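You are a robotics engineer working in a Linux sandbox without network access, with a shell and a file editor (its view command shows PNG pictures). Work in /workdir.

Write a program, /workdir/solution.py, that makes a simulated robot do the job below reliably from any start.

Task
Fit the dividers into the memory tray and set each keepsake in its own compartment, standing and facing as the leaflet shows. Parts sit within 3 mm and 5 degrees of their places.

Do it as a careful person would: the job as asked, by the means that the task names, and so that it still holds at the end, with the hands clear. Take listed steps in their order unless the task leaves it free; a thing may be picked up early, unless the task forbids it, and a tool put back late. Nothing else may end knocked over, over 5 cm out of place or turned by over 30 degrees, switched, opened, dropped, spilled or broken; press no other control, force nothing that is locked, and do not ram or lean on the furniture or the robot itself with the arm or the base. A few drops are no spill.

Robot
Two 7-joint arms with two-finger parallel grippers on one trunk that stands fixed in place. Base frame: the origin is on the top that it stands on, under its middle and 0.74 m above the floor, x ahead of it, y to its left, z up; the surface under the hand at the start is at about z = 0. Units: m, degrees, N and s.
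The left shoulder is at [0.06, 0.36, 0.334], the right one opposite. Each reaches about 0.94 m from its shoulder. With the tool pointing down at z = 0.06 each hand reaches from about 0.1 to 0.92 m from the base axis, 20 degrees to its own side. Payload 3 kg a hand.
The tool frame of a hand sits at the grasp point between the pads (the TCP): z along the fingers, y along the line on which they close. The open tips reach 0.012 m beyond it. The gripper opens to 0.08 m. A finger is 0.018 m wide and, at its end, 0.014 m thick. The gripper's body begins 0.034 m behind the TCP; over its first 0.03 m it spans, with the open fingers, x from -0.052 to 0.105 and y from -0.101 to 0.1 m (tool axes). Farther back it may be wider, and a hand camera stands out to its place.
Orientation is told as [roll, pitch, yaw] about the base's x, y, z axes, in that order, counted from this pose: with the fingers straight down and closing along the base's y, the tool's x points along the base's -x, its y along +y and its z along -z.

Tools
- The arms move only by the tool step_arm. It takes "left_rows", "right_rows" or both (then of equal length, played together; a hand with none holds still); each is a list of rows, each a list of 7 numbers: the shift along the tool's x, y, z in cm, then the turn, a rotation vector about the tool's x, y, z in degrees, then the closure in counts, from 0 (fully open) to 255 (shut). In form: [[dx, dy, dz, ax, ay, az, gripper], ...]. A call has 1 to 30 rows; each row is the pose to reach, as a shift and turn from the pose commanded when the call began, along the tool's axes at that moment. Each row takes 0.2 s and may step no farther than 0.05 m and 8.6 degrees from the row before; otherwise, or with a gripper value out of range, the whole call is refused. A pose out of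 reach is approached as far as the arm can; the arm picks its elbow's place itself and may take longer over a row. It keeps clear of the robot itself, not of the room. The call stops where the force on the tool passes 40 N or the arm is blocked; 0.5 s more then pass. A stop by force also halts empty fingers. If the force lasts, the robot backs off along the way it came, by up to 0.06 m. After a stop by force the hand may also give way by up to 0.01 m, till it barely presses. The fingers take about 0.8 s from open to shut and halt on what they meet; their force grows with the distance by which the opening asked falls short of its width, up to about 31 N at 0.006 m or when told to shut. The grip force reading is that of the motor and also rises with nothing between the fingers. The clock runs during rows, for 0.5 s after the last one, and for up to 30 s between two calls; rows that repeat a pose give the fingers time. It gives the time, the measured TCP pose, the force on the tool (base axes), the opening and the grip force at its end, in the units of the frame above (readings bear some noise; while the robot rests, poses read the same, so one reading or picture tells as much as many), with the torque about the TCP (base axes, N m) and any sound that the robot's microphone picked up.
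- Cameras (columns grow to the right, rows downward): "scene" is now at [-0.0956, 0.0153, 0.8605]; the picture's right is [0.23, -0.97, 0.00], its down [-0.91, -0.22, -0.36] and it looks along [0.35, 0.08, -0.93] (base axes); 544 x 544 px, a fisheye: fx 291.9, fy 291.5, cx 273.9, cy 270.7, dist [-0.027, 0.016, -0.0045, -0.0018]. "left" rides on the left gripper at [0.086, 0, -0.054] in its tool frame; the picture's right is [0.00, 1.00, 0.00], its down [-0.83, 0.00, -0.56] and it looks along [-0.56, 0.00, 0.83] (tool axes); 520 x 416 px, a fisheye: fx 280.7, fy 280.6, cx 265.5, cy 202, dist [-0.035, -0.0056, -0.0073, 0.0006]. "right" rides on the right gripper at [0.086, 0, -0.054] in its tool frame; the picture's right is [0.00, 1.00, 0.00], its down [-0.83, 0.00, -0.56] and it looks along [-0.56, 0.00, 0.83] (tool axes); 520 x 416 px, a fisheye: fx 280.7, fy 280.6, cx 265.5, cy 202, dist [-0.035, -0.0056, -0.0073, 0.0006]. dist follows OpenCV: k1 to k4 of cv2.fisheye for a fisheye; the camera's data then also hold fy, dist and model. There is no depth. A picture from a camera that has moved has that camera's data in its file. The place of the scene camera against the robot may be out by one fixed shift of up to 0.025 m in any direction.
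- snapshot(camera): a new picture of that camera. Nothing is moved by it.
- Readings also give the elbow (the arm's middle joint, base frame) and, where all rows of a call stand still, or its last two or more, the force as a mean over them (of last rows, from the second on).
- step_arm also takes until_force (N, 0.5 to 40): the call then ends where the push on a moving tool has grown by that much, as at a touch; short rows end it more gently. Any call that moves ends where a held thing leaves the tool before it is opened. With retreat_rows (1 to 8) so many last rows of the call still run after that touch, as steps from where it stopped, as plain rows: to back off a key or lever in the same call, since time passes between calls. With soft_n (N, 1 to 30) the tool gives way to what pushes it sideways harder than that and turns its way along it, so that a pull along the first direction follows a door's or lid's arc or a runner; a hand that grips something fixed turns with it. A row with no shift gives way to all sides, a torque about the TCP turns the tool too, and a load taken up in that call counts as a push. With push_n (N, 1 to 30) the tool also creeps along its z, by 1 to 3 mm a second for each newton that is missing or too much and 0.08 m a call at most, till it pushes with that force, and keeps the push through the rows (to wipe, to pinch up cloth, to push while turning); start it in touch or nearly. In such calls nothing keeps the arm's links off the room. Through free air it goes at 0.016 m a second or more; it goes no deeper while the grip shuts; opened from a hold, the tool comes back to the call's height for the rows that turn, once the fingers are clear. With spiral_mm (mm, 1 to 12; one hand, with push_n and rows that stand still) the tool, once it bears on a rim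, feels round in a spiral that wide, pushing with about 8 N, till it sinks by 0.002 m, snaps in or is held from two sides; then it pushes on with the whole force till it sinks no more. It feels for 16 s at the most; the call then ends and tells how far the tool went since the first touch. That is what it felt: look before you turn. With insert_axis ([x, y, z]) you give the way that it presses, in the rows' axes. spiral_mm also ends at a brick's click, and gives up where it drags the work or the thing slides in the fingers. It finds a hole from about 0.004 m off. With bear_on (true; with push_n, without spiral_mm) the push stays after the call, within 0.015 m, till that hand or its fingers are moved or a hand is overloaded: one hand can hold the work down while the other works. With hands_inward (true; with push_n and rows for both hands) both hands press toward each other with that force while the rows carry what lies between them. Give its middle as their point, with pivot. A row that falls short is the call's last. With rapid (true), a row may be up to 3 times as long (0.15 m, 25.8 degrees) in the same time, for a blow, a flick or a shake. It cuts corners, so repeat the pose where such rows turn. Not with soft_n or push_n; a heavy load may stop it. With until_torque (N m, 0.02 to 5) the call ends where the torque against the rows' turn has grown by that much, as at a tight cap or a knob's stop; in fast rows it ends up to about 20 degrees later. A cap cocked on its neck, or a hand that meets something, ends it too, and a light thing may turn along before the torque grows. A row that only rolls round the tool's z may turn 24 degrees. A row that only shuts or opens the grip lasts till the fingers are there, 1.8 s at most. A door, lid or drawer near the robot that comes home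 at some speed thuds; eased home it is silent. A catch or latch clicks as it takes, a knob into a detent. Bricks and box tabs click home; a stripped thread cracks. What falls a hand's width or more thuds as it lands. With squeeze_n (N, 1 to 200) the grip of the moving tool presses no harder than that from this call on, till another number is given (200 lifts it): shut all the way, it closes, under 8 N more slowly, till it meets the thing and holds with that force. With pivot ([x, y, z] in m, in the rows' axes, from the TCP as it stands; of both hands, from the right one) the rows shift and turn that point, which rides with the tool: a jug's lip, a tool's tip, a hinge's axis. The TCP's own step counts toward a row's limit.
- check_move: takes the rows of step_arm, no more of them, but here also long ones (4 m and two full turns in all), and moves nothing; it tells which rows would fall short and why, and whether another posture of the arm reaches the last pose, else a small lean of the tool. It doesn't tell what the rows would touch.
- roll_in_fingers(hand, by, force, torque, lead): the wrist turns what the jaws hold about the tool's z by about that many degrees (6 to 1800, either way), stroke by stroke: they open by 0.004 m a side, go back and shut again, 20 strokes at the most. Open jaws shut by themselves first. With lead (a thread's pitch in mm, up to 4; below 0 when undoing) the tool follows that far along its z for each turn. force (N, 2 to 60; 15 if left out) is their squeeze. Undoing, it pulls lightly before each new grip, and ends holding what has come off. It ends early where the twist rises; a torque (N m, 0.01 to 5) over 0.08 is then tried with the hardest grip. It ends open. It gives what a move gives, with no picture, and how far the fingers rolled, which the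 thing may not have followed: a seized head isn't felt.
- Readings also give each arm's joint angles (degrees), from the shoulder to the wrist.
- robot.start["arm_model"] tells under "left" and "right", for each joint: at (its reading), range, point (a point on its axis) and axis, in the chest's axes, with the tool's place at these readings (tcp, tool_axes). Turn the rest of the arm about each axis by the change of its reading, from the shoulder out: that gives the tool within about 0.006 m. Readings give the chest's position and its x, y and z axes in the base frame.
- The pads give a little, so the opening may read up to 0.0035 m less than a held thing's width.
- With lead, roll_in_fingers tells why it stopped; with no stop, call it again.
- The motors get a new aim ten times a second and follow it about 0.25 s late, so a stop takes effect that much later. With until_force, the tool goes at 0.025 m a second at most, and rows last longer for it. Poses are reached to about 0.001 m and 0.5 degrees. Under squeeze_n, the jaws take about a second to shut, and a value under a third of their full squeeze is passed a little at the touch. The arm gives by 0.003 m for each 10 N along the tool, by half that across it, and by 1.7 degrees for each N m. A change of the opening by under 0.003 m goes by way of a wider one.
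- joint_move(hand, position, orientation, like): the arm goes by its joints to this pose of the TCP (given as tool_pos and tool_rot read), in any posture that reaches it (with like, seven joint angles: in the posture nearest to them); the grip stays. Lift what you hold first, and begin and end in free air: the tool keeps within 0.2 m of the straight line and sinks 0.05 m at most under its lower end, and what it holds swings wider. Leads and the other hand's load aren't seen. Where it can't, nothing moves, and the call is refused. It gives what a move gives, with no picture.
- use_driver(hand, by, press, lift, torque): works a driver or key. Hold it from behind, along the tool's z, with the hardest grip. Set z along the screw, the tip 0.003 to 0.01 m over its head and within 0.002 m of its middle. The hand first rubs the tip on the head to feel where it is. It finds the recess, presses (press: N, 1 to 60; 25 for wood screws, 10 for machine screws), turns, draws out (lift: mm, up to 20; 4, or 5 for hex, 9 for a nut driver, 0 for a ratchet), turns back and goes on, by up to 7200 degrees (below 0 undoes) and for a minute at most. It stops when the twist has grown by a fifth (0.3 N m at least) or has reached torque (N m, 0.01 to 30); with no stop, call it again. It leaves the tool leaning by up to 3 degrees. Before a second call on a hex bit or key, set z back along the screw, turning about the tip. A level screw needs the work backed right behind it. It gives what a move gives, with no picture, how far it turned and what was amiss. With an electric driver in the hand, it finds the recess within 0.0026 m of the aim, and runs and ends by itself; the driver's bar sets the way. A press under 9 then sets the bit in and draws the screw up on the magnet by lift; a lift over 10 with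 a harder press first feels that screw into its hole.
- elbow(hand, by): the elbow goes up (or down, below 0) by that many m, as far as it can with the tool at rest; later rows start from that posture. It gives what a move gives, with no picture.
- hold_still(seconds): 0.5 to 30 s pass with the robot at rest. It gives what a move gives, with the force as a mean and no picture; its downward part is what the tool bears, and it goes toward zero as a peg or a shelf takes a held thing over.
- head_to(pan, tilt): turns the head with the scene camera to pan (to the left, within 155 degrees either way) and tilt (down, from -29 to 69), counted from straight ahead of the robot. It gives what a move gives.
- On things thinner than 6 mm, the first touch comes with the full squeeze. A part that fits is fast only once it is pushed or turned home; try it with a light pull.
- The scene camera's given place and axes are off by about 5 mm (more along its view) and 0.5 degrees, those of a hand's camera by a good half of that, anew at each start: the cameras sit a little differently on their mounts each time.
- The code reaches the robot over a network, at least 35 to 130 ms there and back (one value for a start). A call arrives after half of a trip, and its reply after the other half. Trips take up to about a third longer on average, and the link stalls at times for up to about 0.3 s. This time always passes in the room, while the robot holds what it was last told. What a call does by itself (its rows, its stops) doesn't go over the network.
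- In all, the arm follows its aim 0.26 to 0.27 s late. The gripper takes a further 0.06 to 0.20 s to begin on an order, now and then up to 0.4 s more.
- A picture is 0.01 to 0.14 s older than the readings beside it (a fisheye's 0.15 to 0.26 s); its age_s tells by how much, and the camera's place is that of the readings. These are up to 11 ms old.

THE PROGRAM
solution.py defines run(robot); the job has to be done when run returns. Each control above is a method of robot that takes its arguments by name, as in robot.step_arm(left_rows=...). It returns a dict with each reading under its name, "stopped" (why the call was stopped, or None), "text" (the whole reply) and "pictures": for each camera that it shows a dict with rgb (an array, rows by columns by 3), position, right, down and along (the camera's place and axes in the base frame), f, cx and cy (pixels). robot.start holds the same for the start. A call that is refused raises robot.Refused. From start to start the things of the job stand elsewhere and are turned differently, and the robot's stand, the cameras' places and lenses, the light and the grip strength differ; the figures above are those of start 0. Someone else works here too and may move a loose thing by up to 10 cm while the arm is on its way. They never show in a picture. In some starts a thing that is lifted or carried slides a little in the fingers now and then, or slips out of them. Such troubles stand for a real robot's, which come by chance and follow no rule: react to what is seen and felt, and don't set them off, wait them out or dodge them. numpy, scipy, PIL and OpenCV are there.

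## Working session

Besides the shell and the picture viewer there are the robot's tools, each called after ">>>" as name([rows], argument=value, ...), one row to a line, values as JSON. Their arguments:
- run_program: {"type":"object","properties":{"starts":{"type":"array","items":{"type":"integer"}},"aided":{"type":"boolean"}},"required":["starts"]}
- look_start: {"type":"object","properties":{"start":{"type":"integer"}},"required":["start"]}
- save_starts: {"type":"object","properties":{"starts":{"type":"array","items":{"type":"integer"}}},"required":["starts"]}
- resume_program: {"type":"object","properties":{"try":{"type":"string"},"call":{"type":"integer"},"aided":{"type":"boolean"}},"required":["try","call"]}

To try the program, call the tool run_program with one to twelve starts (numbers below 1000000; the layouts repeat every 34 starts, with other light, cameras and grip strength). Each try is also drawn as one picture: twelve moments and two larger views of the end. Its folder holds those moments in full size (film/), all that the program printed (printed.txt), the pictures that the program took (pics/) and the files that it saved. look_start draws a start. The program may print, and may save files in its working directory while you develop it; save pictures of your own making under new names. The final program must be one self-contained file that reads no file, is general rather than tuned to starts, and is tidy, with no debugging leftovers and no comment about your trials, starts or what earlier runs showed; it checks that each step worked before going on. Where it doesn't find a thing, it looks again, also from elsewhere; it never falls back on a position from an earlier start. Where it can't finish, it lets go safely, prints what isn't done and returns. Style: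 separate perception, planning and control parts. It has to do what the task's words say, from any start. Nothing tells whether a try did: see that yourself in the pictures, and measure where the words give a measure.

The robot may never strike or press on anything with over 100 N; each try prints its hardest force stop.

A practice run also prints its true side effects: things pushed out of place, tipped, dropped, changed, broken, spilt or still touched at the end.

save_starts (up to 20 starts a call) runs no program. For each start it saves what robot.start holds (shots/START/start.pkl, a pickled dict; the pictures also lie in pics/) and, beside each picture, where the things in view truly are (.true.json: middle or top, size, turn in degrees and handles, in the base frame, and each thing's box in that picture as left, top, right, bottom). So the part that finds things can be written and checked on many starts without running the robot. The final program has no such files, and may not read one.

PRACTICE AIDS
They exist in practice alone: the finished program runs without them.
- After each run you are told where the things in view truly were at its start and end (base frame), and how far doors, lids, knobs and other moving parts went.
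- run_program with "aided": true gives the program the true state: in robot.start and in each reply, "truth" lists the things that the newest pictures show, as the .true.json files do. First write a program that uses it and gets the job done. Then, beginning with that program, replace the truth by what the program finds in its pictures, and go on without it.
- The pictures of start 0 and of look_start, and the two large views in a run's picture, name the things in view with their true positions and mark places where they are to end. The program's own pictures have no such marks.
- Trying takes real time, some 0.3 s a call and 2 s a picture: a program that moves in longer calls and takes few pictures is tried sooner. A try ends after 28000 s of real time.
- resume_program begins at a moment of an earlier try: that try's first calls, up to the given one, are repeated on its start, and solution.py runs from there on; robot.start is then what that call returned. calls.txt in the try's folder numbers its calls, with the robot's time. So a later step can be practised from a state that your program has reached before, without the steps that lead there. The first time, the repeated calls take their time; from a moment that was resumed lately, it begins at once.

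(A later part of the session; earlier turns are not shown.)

>>> run_program(starts=[424,458,435,436,437,438,439,440,441,442,443,444])

```text
start 424: the program ran to its end; ended at 1021 s after 715 calls; force stops 0; side effects: none; picture: runs/042_start424/film.png
truly, at the start (base frame, m): memory tray middle [0.286, -0.24, 0.017], turned -90.0 degrees; long divider middle [0.231, 0.073, 0.018], turned -71.0 degrees; long divider middle [0.27, 0.086, 0.018], turned -71.0 degrees; short divider middle [0.111, 0.032, 0.018], turned -71.0 degrees; short divider middle [0.151, 0.046, 0.018], turned -71.0 degrees; short divider middle [0.191, 0.059, 0.018], turned -71.0 degrees; beach photo block middle [0.324, -0.656, 0.009], turned -72.0 degrees; yellow star middle [0.183, -0.517, 0.008], turned 72.0 degrees; toy lighthouse middle [0.359, -0.056, 0.023], turned 65.0 degrees; toy boat middle [0.032, -0.625, 0.015], turned -62.0 degrees; brass compass middle [0.14, -0.444, 0.008], turned 92.0 degrees; heart keepsake middle [0.107, -0.556, 0.008], turned 101.0 degrees; toy beach hut middle [0.118, -0.184, 0.017], turned 113.0 degrees; sand bottle middle [0.226, -0.612, 0.021], turned -61.0 degrees; sunset photo block middle [0.432, -0.388, 0.009], turned -1.0 degrees; toy pail middle [0.362, -0.485, 0.014], turned -112.0 degrees
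truly, at the end (base frame, m): memory tray middle [0.285, -0.238, 0.017], turned -90.0 degrees; long divider middle [0.254, -0.239, 0.022], turned -90.0 degrees; long divider middle [0.316, -0.238, 0.022], turned -90.0 degrees; short divider middle [0.285, -0.176, 0.022], turned -180.0 degrees; short divider middle [0.285, -0.238, 0.022], turned 0.0 degrees; short divider middle [0.285, -0.3, 0.022], turned 0.0 degrees; beach photo block middle [0.346, -0.146, 0.018], turned -88.0 degrees; yellow star middle [0.346, -0.27, 0.018], turned 126.0 degrees; toy lighthouse middle [0.347, -0.332, 0.033], turned 87.0 degrees; toy boat middle [0.284, -0.146, 0.025], turned 91.0 degrees; brass compass middle [0.284, -0.208, 0.018], turned -90.0 degrees; heart keepsake middle [0.284, -0.268, 0.018], turned -91.0 degrees; toy beach hut middle [0.285, -0.331, 0.026], turned 91.0 degrees; sand bottle middle [0.222, -0.145, 0.03], turned 34.0 degrees; sunset photo block middle [0.222, -0.208, 0.018], turned -90.0 degrees; toy pail middle [0.222, -0.269, 0.023], turned -47.0 degrees
All parts are in their places.

start 458: the program ran to its end; ended at 1204 s after 793 calls; force stops 1, the hardest at 40 N; side effects: none; picture: runs/042_start458/film.png
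truly, at the start (base frame, m): memory tray middle [0.286, -0.24, 0.017], turned -90.0 degrees; long divider middle [0.231, 0.073, 0.018], turned -71.0 degrees; long divider middle [0.27, 0.086, 0.018], turned -71.0 degrees; short divider middle [0.111, 0.032, 0.018], turned -71.0 degrees; short divider middle [0.151, 0.046, 0.018], turned -71.0 degrees; short divider middle [0.191, 0.059, 0.018], turned -71.0 degrees; beach photo block middle [0.324, -0.656, 0.009], turned -72.0 degrees; yellow star middle [0.183, -0.517, 0.008], turned 72.0 degrees; toy lighthouse middle [0.359, -0.056, 0.023], turned 65.0 degrees; toy boat middle [0.032, -0.625, 0.015], turned -62.0 degrees; brass compass middle [0.14, -0.444, 0.008], turned 92.0 degrees; heart keepsake middle [0.107, -0.556, 0.008], turned 101.0 degrees; toy beach hut middle [0.118, -0.184, 0.017], turned 113.0 degrees; sand bottle middle [0.226, -0.612, 0.021], turned -61.0 degrees; sunset photo block middle [0.432, -0.388, 0.009], turned -1.0 degrees; toy pail middle [0.362, -0.485, 0.014], turned -112.0 degrees
truly, at the end (base frame, m): memory tray middle [0.286, -0.239, 0.017], turned -90.0 degrees; long divider middle [0.255, -0.239, 0.022], turned -90.0 degrees; long divider middle [0.317, -0.239, 0.022], turned -90.0 degrees; short divider middle [0.286, -0.177, 0.022], turned 180.0 degrees; short divider middle [0.286, -0.239, 0.022], turned 0.0 degrees; short divider middle [0.285, -0.301, 0.022], turned 0.0 degrees; beach photo block middle [0.349, -0.147, 0.018], turned -91.0 degrees; yellow star middle [0.345, -0.272, 0.018], turned 126.0 degrees; toy lighthouse middle [0.347, -0.332, 0.033], turned 65.0 degrees; toy boat middle [0.287, -0.145, 0.025], turned 89.0 degrees; brass compass middle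 [0.286, -0.209, 0.018], turned -90.0 degrees; heart keepsake middle [0.285, -0.271, 0.018], turned -90.0 degrees; toy beach hut middle [0.286, -0.331, 0.026], turned 90.0 degrees; sand bottle middle [0.225, -0.148, 0.03], turned 30.0 degrees; sunset photo block middle [0.223, -0.209, 0.018], turned -91.0 degrees; toy pail middle [0.224, -0.268, 0.023], turned -4.0 degrees
boat: it slipped out of the fingers
compass: it slipped out of the fingers
All parts are in their places.

start 435: the program ran to its end; ended at 1123 s after 799 calls; force stops 0; side effects: none; picture: runs/042_start435/film.png
truly, at the start (base frame, m): memory tray middle [0.368, -0.098, 0.017], turned 91.0 degrees; long divider middle [0.29, 0.184, 0.018], turned -68.0 degrees; long divider middle [0.329, 0.199, 0.018], turned -68.0 degrees; short divider middle [0.173, 0.138, 0.018], turned -68.0 degrees; short divider middle [0.212, 0.153, 0.018], turned -68.0 degrees; short divider middle [0.251, 0.169, 0.018], turned -68.0 degrees; beach photo block middle [0.474, -0.323, 0.009], turned 75.0 degrees; yellow star middle [0.007, -0.163, 0.008], turned 162.0 degrees; toy lighthouse middle [0.528, -0.124, 0.023], turned -95.0 degrees; toy boat middle [0.299, -0.419, 0.015], turned 86.0 degrees; brass compass middle [0.409, -0.552, 0.008], turned 100.0 degrees; heart keepsake middle [0.377, -0.297, 0.008], turned 169.0 degrees; toy beach hut middle [0.223, -0.28, 0.017], turned -57.0 degrees; sand bottle middle [0.189, -0.471, 0.021], turned 20.0 degrees; sunset photo block middle [0.173, -0.008, 0.009], turned 128.0 degrees; toy pail middle [0.23, -0.354, 0.014], turned 149.0 degrees
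truly, at the end (base frame, m): memory tray middle [0.368, -0.101, 0.017], turned 91.0 degrees; long divider middle [0.399, -0.1, 0.022], turned -89.0 degrees; long divider middle [0.337, -0.101, 0.022], turned -89.0 degrees; short divider middle [0.369, -0.163, 0.022], turned 1.0 degrees; short divider middle [0.368, -0.101, 0.022], turned -179.0 degrees; short divider middle [0.367, -0.038, 0.022], turned 1.0 degrees; beach photo block middle [0.308, -0.195, 0.018], turned 91.0 degrees; yellow star middle [0.304, -0.072, 0.018], turned 164.0 degrees; toy lighthouse middle [0.304, -0.008, 0.033], turned -141.0 degrees; toy boat middle [0.369, -0.194, 0.025], turned 91.0 degrees; brass compass middle [0.369, -0.132, 0.018], turned -179.0 degrees; heart keepsake middle [0.368, -0.069, 0.018], turned 91.0 degrees; toy beach hut middle [0.367, -0.01, 0.026], turned -89.0 degrees; sand bottle middle [0.432, -0.191, 0.03], turned 43.0 degrees; sunset photo block middle [0.43, -0.13, 0.018], turned 91.0 degrees; toy pail middle [0.428, -0.068, 0.023], turned -129.0 degrees
short divider: the fingers didn't get round it
All parts are in their places.

start 436: the program ran to its end; ended at 957 s after 695 calls; force stops 0; side effects: none; picture: runs/042_start436/film.png
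truly, at the start (base frame, m): memory tray middle [0.336, 0.11, 0.017], turned -90.0 degrees; long divider middle [0.41, 0.432, 0.018], turned -67.0 degrees; long divider middle [0.449, 0.448, 0.018], turned -67.0 degrees; short divider middle [0.294, 0.383, 0.018], turned -67.0 degrees; short divider middle [0.333, 0.399, 0.018], turned -67.0 degrees; short divider middle [0.372, 0.415, 0.018], turned -67.0 degrees; beach photo block middle [0.463, -0.186, 0.009], turned -58.0 degrees; yellow star middle [0.308, -0.181, 0.008], turned -53.0 degrees; toy lighthouse middle [0.386, -0.244, 0.023], turned 65.0 degrees; toy boat middle [0.101, -0.238, 0.015], turned 120.0 degrees; brass compass middle [0.174, 0.178, 0.008], turned -67.0 degrees; heart keepsake middle [0.314, -0.285, 0.008], turned 165.0 degrees; toy beach hut middle [0.491, 0.014, 0.017], turned 16.0 degrees; sand bottle middle [0.494, 0.202, 0.021], turned -167.0 degrees; sunset photo block middle [0.419, -0.093, 0.009], turned 83.0 degrees; toy pail middle [0.208, -0.183, 0.014], turned 148.0 degrees
truly, at the end (base frame, m): memory tray middle [0.331, 0.11, 0.017], turned -91.0 degrees; long divider middle [0.362, 0.109, 0.022], turned -91.0 degrees; long divider middle [0.3, 0.11, 0.022], turned -90.0 degrees; short divider middle [0.332, 0.171, 0.022], turned -1.0 degrees; short divider middle [0.331, 0.11, 0.022], turned 0.0 degrees; short divider middle [0.331, 0.048, 0.022], turned 0.0 degrees; beach photo block middle [0.394, 0.202, 0.018], turned -91.0 degrees; yellow star middle [0.393, 0.08, 0.018], turned -18.0 degrees; toy lighthouse middle [0.393, 0.017, 0.033], turned 64.0 degrees; toy boat middle [0.333, 0.202, 0.025], turned 89.0 degrees; brass compass middle [0.331, 0.141, 0.018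], turned -91.0 degrees; heart keepsake middle [0.331, 0.078, 0.018], turned -90.0 degrees; toy beach hut middle [0.331, 0.017, 0.026], turned 90.0 degrees; sand bottle middle [0.269, 0.204, 0.03], turned -167.0 degrees; sunset photo block middle [0.268, 0.142, 0.018], turned -91.0 degrees; toy pail middle [0.269, 0.078, 0.023], turned 165.0 degrees
compass: it lies otherwise than was thought
All parts are in their places.

start 437: the program ran to its end; ended at 1083 s after 809 calls; force stops 0; side effects: none; picture: runs/042_start437/film.png
truly, at the start (base frame, m): memory tray middle [0.329, 0.223, 0.017], turned -90.0 degrees; long divider middle [0.405, 0.518, 0.018], turned -105.0 degrees; long divider middle [0.445, 0.507, 0.018], turned -105.0 degrees; short divider middle [0.283, 0.549, 0.018], turned -105.0 degrees; short divider middle [0.323, 0.539, 0.018], turned -105.0 degrees; short divider middle [0.364, 0.528, 0.018], turned -105.0 degrees; beach photo block middle [0.313, -0.227, 0.009], turned 73.0 degrees; yellow star middle [0.586, -0.024, 0.008], turned 6.0 degrees; toy lighthouse middle [0.475, 0.096, 0.023], turned 152.0 degrees; toy boat middle [0.502, -0.205, 0.015], turned -85.0 degrees; brass compass middle [0.296, -0.008, 0.008], turned -127.0 degrees; heart keepsake middle [0.109, -0.124, 0.008], turned -178.0 degrees; toy beach hut middle [0.495, -0.001, 0.017], turned 46.0 degrees; sand bottle middle [0.108, -0.056, 0.021], turned -86.0 degrees; sunset photo block middle [0.226, 0.024, 0.009], turned 110.0 degrees; toy pail middle [0.412, 0.015, 0.014], turned -9.0 degrees
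truly, at the end (base frame, m): memory tray middle [0.33, 0.225, 0.017], turned -90.0 degrees; long divider middle [0.299, 0.225, 0.022], turned -90.0 degrees; long divider middle [0.361, 0.226, 0.022], turned -90.0 degrees; short divider middle [0.33, 0.287, 0.022], turned -180.0 degrees; short divider middle [0.33, 0.226, 0.022], turned -180.0 degrees; short divider middle [0.33, 0.163, 0.022], turned -180.0 degrees; beach photo block middle [0.392, 0.319, 0.018], turned -89.0 degrees; yellow star middle [0.39, 0.195, 0.018], turned 54.0 degrees; toy lighthouse middle [0.391, 0.132, 0.033], turned 153.0 degrees; toy boat middle [0.328, 0.318, 0.025], turned -90.0 degrees; brass compass middle [0.329, 0.257, 0.018], turned -90.0 degrees; heart keepsake middle [0.331, 0.194, 0.018], turned -87.0 degrees; toy beach hut middle [0.33, 0.133, 0.026], turned 90.0 degrees; sand bottle middle [0.267, 0.319, 0.03], turned -130.0 degrees; sunset photo block middle [0.268, 0.256, 0.018], turned -90.0 degrees; toy pail middle [0.267, 0.194, 0.023], turned 36.0 degrees
All parts are in their places.

start 438: the program ran to its end; ended at 1008 s after 725 calls; force stops 0; side effects: none; picture: runs/042_start438/film.png
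truly, at the start (base frame, m): memory tray middle [0.35, 0.097, 0.017], turned -97.0 degrees; long divider middle [0.414, 0.388, 0.018], turned -90.0 degrees; long divider middle [0.456, 0.388, 0.018], turned -90.0 degrees; short divider middle [0.288, 0.387, 0.018], turned -90.0 degrees; short divider middle [0.33, 0.388, 0.018], turned -90.0 degrees; short divider middle [0.372, 0.388, 0.018], turned -90.0 degrees; beach photo block middle [0.156, -0.008, 0.009], turned 153.0 degrees; yellow star middle [0.438, -0.174, 0.008], turned 153.0 degrees; toy lighthouse middle [0.311, -0.221, 0.023], turned 101.0 degrees; toy boat middle [0.19, -0.226, 0.015], turned 42.0 degrees; brass compass middle [0.243, -0.121, 0.008], turned 128.0 degrees; heart keepsake middle [0.275, -0.327, 0.008], turned -38.0 degrees; toy beach hut middle [0.146, 0.142, 0.017], turned -86.0 degrees; sand bottle middle [0.478, -0.107, 0.021], turned -84.0 degrees; sunset photo block middle [0.125, -0.125, 0.009], turned -105.0 degrees; toy pail middle [0.538, -0.272, 0.014], turned -32.0 degrees
truly, at the end (base frame, m): memory tray middle [0.348, 0.095, 0.017], turned -96.0 degrees; long divider middle [0.379, 0.092, 0.022], turned -96.0 degrees; long divider middle [0.317, 0.098, 0.022], turned -96.0 degrees; short divider middle [0.355, 0.156, 0.022], turned -6.0 degrees; short divider middle [0.348, 0.095, 0.022], turned -6.0 degrees; short divider middle [0.341, 0.033, 0.022], turned -6.0 degrees; beach photo block middle [0.42, 0.181, 0.018], turned -96.0 degrees; yellow star middle [0.404, 0.057, 0.018], turned 120.0 degrees; toy lighthouse middle [0.399, -0.004, 0.033], turned 117.0 degrees; toy boat middle [0.358, 0.188, 0.025], turned 87.0 degrees; brass compass middle [0.351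, 0.126, 0.018], turned 174.0 degrees; heart keepsake middle [0.343, 0.064, 0.018], turned -97.0 degrees; toy beach hut middle [0.338, 0.004, 0.026], turned -96.0 degrees; sand bottle middle [0.297, 0.194, 0.03], turned -32.0 degrees; sunset photo block middle [0.289, 0.134, 0.018], turned -96.0 degrees; toy pail middle [0.283, 0.07, 0.023], turned 51.0 degrees
sand bottle: it isn't where it was
sunset photo: it lies otherwise than was thought
All parts are in their places.

start 439: the program ran to its end; ended at 1045 s after 770 calls; force stops 0; side effects: none; picture: runs/042_start439/film.png
truly, at the start (base frame, m): memory tray middle [0.351, -0.033, 0.017], turned -82.0 degrees; long divider middle [0.341, 0.303, 0.018], turned -75.0 degrees; long divider middle [0.381, 0.314, 0.018], turned -75.0 degrees; short divider middle [0.219, 0.272, 0.018], turned -75.0 degrees; short divider middle [0.259, 0.282, 0.018], turned -75.0 degrees; short divider middle [0.3, 0.293, 0.018], turned -75.0 degrees; beach photo block middle [0.407, -0.227, 0.009], turned 100.0 degrees; yellow star middle [0.251, -0.387, 0.008], turned 150.0 degrees; toy lighthouse middle [0.537, -0.286, 0.023], turned -99.0 degrees; toy boat middle [0.329, -0.462, 0.015], turned -100.0 degrees; brass compass middle [0.22, -0.226, 0.008], turned -135.0 degrees; heart keepsake middle [0.154, -0.014, 0.008], turned 69.0 degrees; toy beach hut middle [0.469, -0.272, 0.017], turned 64.0 degrees; sand bottle middle [0.504, -0.133, 0.021], turned 96.0 degrees; sunset photo block middle [0.319, -0.276, 0.009], turned 104.0 degrees; toy pail middle [0.138, -0.204, 0.014], turned -44.0 degrees
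truly, at the end (base frame, m): memory tray middle [0.348, -0.032, 0.017], turned -83.0 degrees; long divider middle [0.317, -0.035, 0.022], turned -83.0 degrees; long divider middle [0.379, -0.028, 0.022], turned -83.0 degrees; short divider middle [0.341, 0.03, 0.022], turned 7.0 degrees; short divider middle [0.348, -0.031, 0.022], turned 7.0 degrees; short divider middle [0.356, -0.093, 0.022], turned 7.0 degrees; beach photo block middle [0.397, 0.069, 0.018], turned -83.0 degrees; yellow star middle [0.414, -0.056, 0.018], turned -155.0 degrees; toy lighthouse middle [0.421, -0.117, 0.033], turned -72.0 degrees; toy boat middle [0.336, 0.061, 0.025], turned -82.0 degrees; brass compass middle [0.344, -0.001, 0.018], turned -83.0 degrees; heart keepsake middle [0.352, -0.062, 0.018], turned -83.0 degrees; toy beach hut middle [0.359, -0.124, 0.026], turned 96.0 degrees; sand bottle middle [0.275, 0.053, 0.03], turned 141.0 degrees; sunset photo block middle [0.283, -0.009, 0.018], turned -83.0 degrees; toy pail middle [0.289, -0.07, 0.023], turned -62.0 degrees
All parts are in their places.

start 440: the program ran to its end; ended at 1005 s after 700 calls; force stops 0; side effects: none; picture: runs/042_start440/film.png
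truly, at the start (base frame, m): memory tray middle [0.288, -0.193, 0.017], turned -92.0 degrees; long divider middle [0.282, 0.116, 0.018], turned -87.0 degrees; long divider middle [0.324, 0.118, 0.018], turned -87.0 degrees; short divider middle [0.156, 0.111, 0.018], turned -87.0 degrees; short divider middle [0.198, 0.112, 0.018], turned -87.0 degrees; short divider middle [0.24, 0.114, 0.018], turned -87.0 degrees; beach photo block middle [0.287, -0.514, 0.009], turned -45.0 degrees; yellow star middle [0.111, -0.169, 0.008], turned -159.0 degrees; toy lighthouse middle [0.483, -0.26, 0.023], turned 122.0 degrees; toy boat middle [0.251, -0.418, 0.015], turned -91.0 degrees; brass compass middle [0.236, -0.624, 0.008], turned 176.0 degrees; heart keepsake middle [0.372, -0.534, 0.008], turned 5.0 degrees; toy beach hut middle [0.51, -0.374, 0.017], turned -24.0 degrees; sand bottle middle [0.398, -0.378, 0.021], turned 111.0 degrees; sunset photo block middle [0.375, -0.605, 0.009], turned 30.0 degrees; toy pail middle [0.481, -0.452, 0.014], turned -71.0 degrees
truly, at the end (base frame, m): memory tray middle [0.287, -0.194, 0.017], turned -92.0 degrees; long divider middle [0.256, -0.193, 0.022], turned -92.0 degrees; long divider middle [0.318, -0.195, 0.022], turned -92.0 degrees; short divider middle [0.289, -0.132, 0.022], turned -2.0 degrees; short divider middle [0.287, -0.194, 0.022], turned -2.0 degrees; short divider middle [0.285, -0.256, 0.022], turned -2.0 degrees; beach photo block middle [0.351, -0.103, 0.018], turned -93.0 degrees; yellow star middle [0.347, -0.23, 0.018], turned -163.0 degrees; toy lighthouse middle [0.346, -0.29, 0.033], turned 120.0 degrees; toy boat middle [0.289, -0.102, 0.025], turned 88.0 degrees; brass compass middle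 [0.288, -0.163, 0.018], turned -92.0 degrees; heart keepsake middle [0.286, -0.224, 0.018], turned -92.0 degrees; toy beach hut middle [0.284, -0.287, 0.026], turned 89.0 degrees; sand bottle middle [0.228, -0.099, 0.03], turned -92.0 degrees; sunset photo block middle [0.226, -0.161, 0.018], turned -93.0 degrees; toy pail middle [0.224, -0.221, 0.023], turned -28.0 degrees
All parts are in their places.

start 441: the program ran to its end; ended at 1092 s after 806 calls; force stops 0; side effects: none; picture: runs/042_start441/film.png
truly, at the start (base frame, m): memory tray middle [0.359, 0.064, 0.017], turned 96.0 degrees; long divider middle [0.369, 0.36, 0.018], turned -95.0 degrees; long divider middle [0.411, 0.356, 0.018], turned -95.0 degrees; short divider middle [0.244, 0.372, 0.018], turned -95.0 degrees; short divider middle [0.286, 0.368, 0.018], turned -95.0 degrees; short divider middle [0.327, 0.364, 0.018], turned -95.0 degrees; beach photo block middle [0.365, -0.181, 0.009], turned -118.0 degrees; yellow star middle [0.486, -0.181, 0.008], turned 106.0 degrees; toy lighthouse middle [0.492, -0.113, 0.023], turned 100.0 degrees; toy boat middle [0.53, -0.291, 0.015], turned 111.0 degrees; brass compass middle [0.257, -0.141, 0.008], turned -107.0 degrees; heart keepsake middle [0.393, -0.288, 0.008], turned -172.0 degrees; toy beach hut middle [0.147, -0.089, 0.017], turned -108.0 degrees; sand bottle middle [0.515, -0.035, 0.021], turned -138.0 degrees; sunset photo block middle [0.249, -0.356, 0.009], turned 122.0 degrees; toy pail middle [0.324, -0.271, 0.014], turned -132.0 degrees
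truly, at the end (base frame, m): memory tray middle [0.362, 0.062, 0.017], turned 95.0 degrees; long divider middle [0.393, 0.065, 0.022], turned -85.0 degrees; long divider middle [0.331, 0.059, 0.022], turned -85.0 degrees; short divider middle [0.368, 0.0, 0.022], turned -175.0 degrees; short divider middle [0.362, 0.062, 0.022], turned 5.0 degrees; short divider middle [0.357, 0.124, 0.022], turned 5.0 degrees; beach photo block middle [0.308, -0.037, 0.018], turned 95.0 degrees; yellow star middle [0.297, 0.085, 0.018], turned 167.0 degrees; toy lighthouse middle [0.293, 0.149, 0.033], turned 150.0 degrees; toy boat middle [0.372, -0.031, 0.025], turned 94.0 degrees; brass compass middle [0.365, 0.031, 0.018], turned -85.0 degrees; heart keepsake middle [0.359, 0.092, 0.018], turned 96.0 degrees; toy beach hut middle [0.353, 0.154, 0.026], turned -84.0 degrees; sand bottle middle [0.433, -0.026, 0.03], turned -176.0 degrees; sunset photo block middle [0.426, 0.036, 0.018], turned 95.0 degrees; toy pail middle [0.422, 0.098, 0.023], turned -106.0 degrees
beach photo: it isn't where it was
beach photo: it slipped out of the fingers
All parts are in their places.

start 442: the program ran to its end; ended at 1086 s after 788 calls; force stops 0; side effects: none; picture: runs/042_start442/film.png
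truly, at the start (base frame, m): memory tray middle [0.322, 0.126, 0.017], turned -90.0 degrees; long divider middle [0.416, 0.465, 0.018], turned -61.0 degrees; long divider middle [0.452, 0.486, 0.018], turned -61.0 degrees; short divider middle [0.306, 0.404, 0.018], turned -61.0 degrees; short divider middle [0.342, 0.424, 0.018], turned -61.0 degrees; short divider middle [0.379, 0.445, 0.018], turned -61.0 degrees; beach photo block middle [0.51, -0.022, 0.009], turned 33.0 degrees; yellow star middle [0.535, -0.155, 0.008], turned -66.0 degrees; toy lighthouse middle [0.491, 0.121, 0.023], turned 137.0 degrees; toy boat middle [0.279, -0.289, 0.015], turned 113.0 degrees; brass compass middle [0.329, -0.093, 0.008], turned -16.0 degrees; heart keepsake middle [0.09, -0.005, 0.008], turned -97.0 degrees; toy beach hut middle [0.285, -0.197, 0.017], turned -138.0 degrees; sand bottle middle [0.102, 0.152, 0.021], turned -15.0 degrees; sunset photo block middle [0.045, -0.185, 0.009], turned -150.0 degrees; toy pail middle [0.156, 0.018, 0.014], turned -79.0 degrees
truly, at the end (base frame, m): memory tray middle [0.32, 0.127, 0.017], turned -89.0 degrees; long divider middle [0.351, 0.127, 0.022], turned -89.0 degrees; long divider middle [0.289, 0.127, 0.022], turned -89.0 degrees; short divider middle [0.319, 0.189, 0.022], turned 0.0 degrees; short divider middle [0.32, 0.127, 0.022], turned 1.0 degrees; short divider middle [0.321, 0.065, 0.022], turned -179.0 degrees; beach photo block middle [0.381, 0.221, 0.018], turned -90.0 degrees; yellow star middle [0.382, 0.099, 0.018], turned -18.0 degrees; toy lighthouse middle [0.382, 0.035, 0.033], turned 137.0 degrees; toy boat middle [0.318, 0.219, 0.025], turned 91.0 degrees; brass compass middle [0.319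, 0.158, 0.018], turned 0.0 degrees; heart keepsake middle [0.32, 0.095, 0.018], turned -88.0 degrees; toy beach hut middle [0.32, 0.034, 0.026], turned -90.0 degrees; sand bottle middle [0.256, 0.22, 0.03], turned -22.0 degrees; sunset photo block middle [0.257, 0.157, 0.018], turned -87.0 degrees; toy pail middle [0.257, 0.096, 0.023], turned -98.0 degrees
heart: it lies otherwise than was thought
sand bottle: it isn't where it was
sunset photo: it lies otherwise than was thought
sunset photo: it slipped out of the fingers
All parts are in their places.

start 443: the program ran to its end; ended at 1034 s after 776 calls; force stops 0; side effects: none; picture: runs/042_start443/film.png
truly, at the start (base frame, m): memory tray middle [0.352, 0.242, 0.017], turned -1.0 degrees; long divider middle [0.391, 0.498, 0.018], turned -89.0 degrees; long divider middle [0.433, 0.498, 0.018], turned -89.0 degrees; short divider middle [0.265, 0.496, 0.018], turned -89.0 degrees; short divider middle [0.307, 0.496, 0.018], turned -89.0 degrees; short divider middle [0.349, 0.497, 0.018], turned -89.0 degrees; beach photo block middle [0.103, -0.019, 0.009], turned 172.0 degrees; yellow star middle [0.346, -0.141, 0.008], turned 49.0 degrees; toy lighthouse middle [0.303, -0.058, 0.023], turned -73.0 degrees; toy boat middle [0.384, -0.061, 0.015], turned 41.0 degrees; brass compass middle [0.364, 0.041, 0.008], turned -20.0 degrees; heart keepsake middle [0.284, 0.076, 0.008], turned 44.0 degrees; toy beach hut middle [0.512, -0.014, 0.017], turned -100.0 degrees; sand bottle middle [0.185, 0.157, 0.021], turned -170.0 degrees; sunset photo block middle [0.177, 0.015, 0.009], turned -152.0 degrees; toy pail middle [0.059, -0.177, 0.014], turned -82.0 degrees
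truly, at the end (base frame, m): memory tray middle [0.349, 0.24, 0.017], turned -2.0 degrees; long divider middle [0.348, 0.209, 0.022], turned 178.0 degrees; long divider middle [0.35, 0.271, 0.022], turned 178.0 degrees; short divider middle [0.287, 0.242, 0.022], turned -92.0 degrees; short divider middle [0.411, 0.238, 0.022], turned -92.0 degrees; short divider middle [0.349, 0.24, 0.022], turned -92.0 degrees; beach photo block middle [0.256, 0.304, 0.018], turned -2.0 degrees; yellow star middle [0.381, 0.301, 0.018], turned 70.0 degrees; toy lighthouse middle [0.445, 0.3, 0.033], turned -120.0 degrees; toy boat middle [0.256, 0.244, 0.025], turned 178.0 degrees; brass compass middle [0.319, 0.241, 0.018], turned -2.0 degrees; heart keepsake middle [0.38, 0.24, 0.018], turned -2.0 degrees; toy beach hut middle [0.44, 0.237, 0.026], turned -2.0 degrees; sand bottle middle [0.254, 0.182, 0.03], turned 138.0 degrees; sunset photo block middle [0.316, 0.178, 0.018], turned -2.0 degrees; toy pail middle [0.378, 0.177, 0.023], turned -18.0 degrees
compass: it slipped out of the fingers
sunset photo: it lies otherwise than was thought
All parts are in their places.

start 444: the program ran to its end; ended at 1052 s after 742 calls; force stops 0; side effects: none; picture: runs/042_start444/film.png
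truly, at the start (base frame, m): memory tray middle [0.325, 0.185, 0.017], turned -93.0 degrees; long divider middle [0.437, 0.487, 0.018], turned -97.0 degrees; long divider middle [0.479, 0.482, 0.018], turned -97.0 degrees; short divider middle [0.312, 0.502, 0.018], turned -97.0 degrees; short divider middle [0.354, 0.497, 0.018], turned -97.0 degrees; short divider middle [0.395, 0.492, 0.018], turned -97.0 degrees; beach photo block middle [0.507, -0.09, 0.009], turned 149.0 degrees; yellow star middle [0.142, -0.209, 0.008], turned -168.0 degrees; toy lighthouse middle [0.42, -0.047, 0.023], turned 170.0 degrees; toy boat middle [0.141, 0.014, 0.015], turned 62.0 degrees; brass compass middle [0.488, 0.12, 0.008], turned 20.0 degrees; heart keepsake middle [0.391, -0.177, 0.008], turned -170.0 degrees; toy beach hut middle [0.284, 0.009, 0.017], turned -70.0 degrees; sand bottle middle [0.494, 0.057, 0.021], turned 14.0 degrees; sunset photo block middle [0.245, -0.073, 0.009], turned -136.0 degrees; toy pail middle [0.315, -0.061, 0.014], turned 23.0 degrees
truly, at the end (base frame, m): memory tray middle [0.322, 0.187, 0.017], turned -93.0 degrees; long divider middle [0.291, 0.188, 0.022], turned 87.0 degrees; long divider middle [0.353, 0.185, 0.022], turned 87.0 degrees; short divider middle [0.326, 0.248, 0.022], turned 177.0 degrees; short divider middle [0.322, 0.186, 0.022], turned 177.0 degrees; short divider middle [0.319, 0.125, 0.022], turned 177.0 degrees; beach photo block middle [0.389, 0.275, 0.018], turned -93.0 degrees; yellow star middle [0.382, 0.151, 0.018], turned -166.0 degrees; toy lighthouse middle [0.379, 0.091, 0.033], turned -172.0 degrees; toy boat middle [0.326, 0.28, 0.025], turned 85.0 degrees; brass compass middle [0.325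, 0.217, 0.018], turned -3.0 degrees; heart keepsake middle [0.32, 0.156, 0.018], turned -93.0 degrees; toy beach hut middle [0.317, 0.094, 0.026], turned -93.0 degrees; sand bottle middle [0.265, 0.284, 0.03], turned 101.0 degrees; sunset photo block middle [0.261, 0.223, 0.018], turned -92.0 degrees; toy pail middle [0.26, 0.159, 0.023], turned 29.0 degrees
boat: it isn't where it was
sunset photo: it lies otherwise than was thought
All parts are in their places.
```

```bash
cd /workdir; cmp solution.py dev/final_d.py && echo "solution.py is the file just run"; grep -cE "dbg|pickle|open\(|truth" solution.py; python dev/chk.py <<'E'
424 285 -238 -90 254 -239 -90 316 -238 -90 285 -176 -180 285 -238 0 285 -300 0 346 -146 -88 346 -270 126 347 -332 87 284 -146 91 284 -208 -90 284 -268 -91 285 -331 91 222 -145 34 222 -208 -90 222 -269 -47
458 286 -239 -90 255 -239 -90 317 -239 -90 286 -177 180 286 -239 0 285 -301 0 349 -147 -91 345 -272 126 347 -332 65 287 -145 89 286 -209 -90 285 -271 -90 286 -331 90 225 -148 30 223 -209 -91 224 -268 -4
435 368 -101 91 399 -100 -89 337 -101 -89 369 -163 1 368 -101 -179 367 -38 1 308 -195 91 304 -72 164 304 -8 -141 369 -194 91 369 -132 -179 368 -69 91 367 -10 -89 432 -191 43 430 -130 91 428 -68 -129
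436 331 110 -91 362 109 -91 300 110 -90 332 171 -1 331 110 0 331 48 0 394 202 -91 393 80 -18 393 17 64 333 202 89 331 141 -91 331 78 -90 331 17 90 269 204 -167 268 142 -91 269 78 165
437 330 225 -90 299 225 -90 361 226 -90 330 287 -180 330 226 -180 330 163 -180 392 319 -89 390 195 54 391 132 153 328 318 -90 329 257 -90 331 194 -87 330 133 90 267 319 -130 268 256 -90 267 194 36
438 348 95 -96 379 92 -96 317 98 -96 355 156 -6 348 95 -6 341 33 -6 420 181 -96 404 57 120 399 -4 117 358 188 87 351 126 174 343 64 -97 338 4 -96 297 194 -32 289 134 -96 283 70 51
439 348 -32 -83 317 -35 -83 379 -28 -83 341 30 7 348 -31 7 356 -93 7 397 69 -83 414 -56 -155 421 -117 -72 336 61 -82 344 -1 -83 352 -62 -83 359 -124 96 275 53 141 283 -9 -83 289 -70 -62
440 287 -194 -92 256 -193 -92 318 -195 -92 289 -132 -2 287 -194 -2 285 -256 -2 351 -103 -93 347 -230 -163 346 -290 120 289 -102 88 288 -163 -92 286 -224 -92 284 -287 89 228 -99 -92 226 -161 -93 224 -221 -28
441 362 62 95 393 65 -85 331 59 -85 368 0 -175 362 62 5 357 124 5 308 -37 95 297 85 167 293 149 150 372 -31 94 365 31 -85 359 92 96 353 154 -84 433 -26 -176 426 36 95 422 98 -106
442 320 127 -89 351 127 -89 289 127 -89 319 189 0 320 127 1 321 65 -179 381 221 -90 382 99 -18 382 35 137 318 219 91 319 158 0 320 95 -88 320 34 -90 256 220 -22 257 157 -87 257 96 -98
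443 349 240 -2 348 209 178 350 271 178 287 242 -92 411 238 -92 349 240 -92 256 304 -2 381 301 70 445 300 -120 256 244 178 319 241 -2 380 240 -2 440 237 -2 254 182 138 316 178 -2 378 177 -18
444 322 187 -93 291 188 87 353 185 87 326 248 177 322 186 177 319 125 177 389 275 -93 382 151 -166 379 91 -172 326 280 85 325 217 -3 320 156 -93 317 94 -93 265 284 101 261 223 -92 260 159 29
E
grep -c slipped runs/042*/printed.txt; grep -vE "(step_arm|snapshot|joint_move|check_move|head_to)$" runs/042_start458/calls.txt | tail -22
```

```text
solution.py is the file just run
0
424 OK  dividers 0.8 mm; worst shift 1.6 (heart); worst turn 1.9 (beach)
458 OK  dividers 0.7 mm; worst shift 2.3 (bottle); worst turn 0.8 (beach)
435 OK  dividers 0.7 mm; worst shift 2.3 (hut); worst turn 1.0 (star)
436 OK  dividers 0.8 mm; worst shift 1.6 (sunset); worst turn 0.5 (star)
437 OK  dividers 0.7 mm; worst shift 1.9 (boat); worst turn 2.9 (heart)
438 OK  dividers 0.6 mm; worst shift 1.8 (sunset); worst turn 3.1 (boat)
439 OK  dividers 0.6 mm; worst shift 1.7 (beach); worst turn 1.1 (boat)
440 OK  dividers 0.1 mm; worst shift 1.9 (pail); worst turn 1.1 (beach)
441 OK  dividers 0.5 mm; worst shift 1.7 (boat); worst turn 1.1 (boat)
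442 OK  dividers 0.4 mm; worst shift 1.7 (pail); worst turn 2.2 (sunset)
443 OK  dividers 0.1 mm; worst shift 2.4 (beach); worst turn 0.1 (star)
444 OK  dividers 0.8 mm; worst shift 2.3 (sunset); worst turn 1.9 (boat)
mean {'beach': 1.0, 'star': 0.9, 'light': 0.9, 'boat': 1.2, 'compass': 0.7, 'heart': 1.0, 'hut': 1.0, 'bottle': 1.1, 'sunset': 1.1, 'pail': 1.2}
runs/042_start424/printed.txt:0
runs/042_start435/printed.txt:0
runs/042_start436/printed.txt:0
runs/042_start437/printed.txt:0
runs/042_start438/printed.txt:0
runs/042_start439/printed.txt:0
runs/042_start440/printed.txt:0
runs/042_start441/printed.txt:1
runs/042_start442/printed.txt:1
runs/042_start443/printed.txt:1
runs/042_start444/printed.txt:0
runs/042_start458/printed.txt:2
81 153.0 s hold_still
86 162.2 s hold_still
96 185.2 s hold_still
132 240.1 s hold_still
137 249.1 s hold_still
144 263.1 s hold_still
177 318.0 s hold_still
182 325.4 s hold_still
192 342.0 s hold_still
229 402.6 s hold_still
234 410.4 s hold_still
244 427.4 s hold_still
279 480.8 s hold_still
284 488.4 s hold_still
294 504.0 s hold_still
297 513.5 s hold_still
300 522.8 s hold_still
394 640.5 s hold_still
417 673.0 s hold_still
458 730.9 s hold_still
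670 1039.8 s hold_still
```

View /workdir/runs/042_start458/film.png

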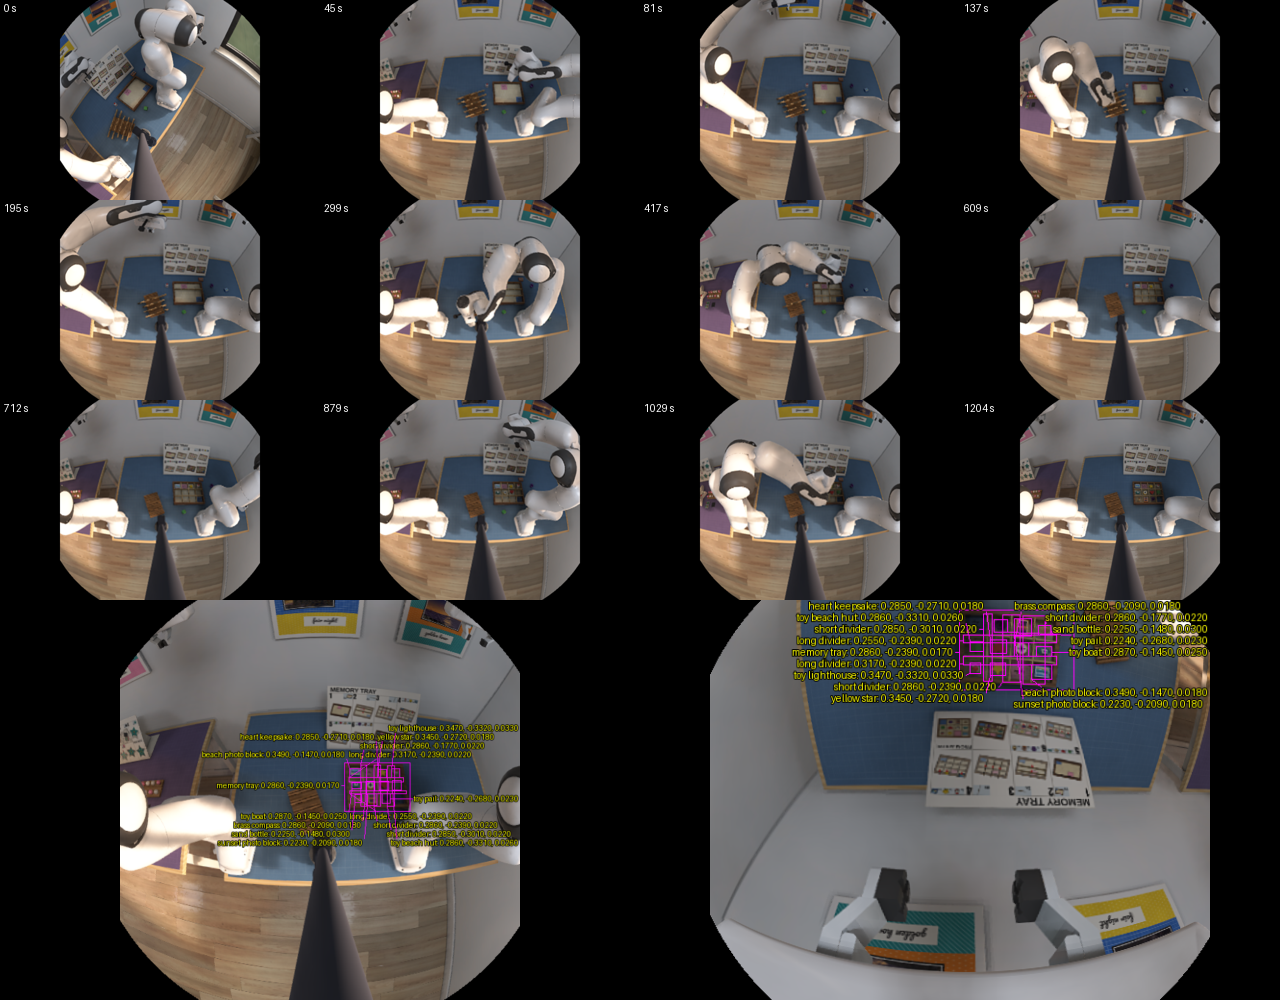

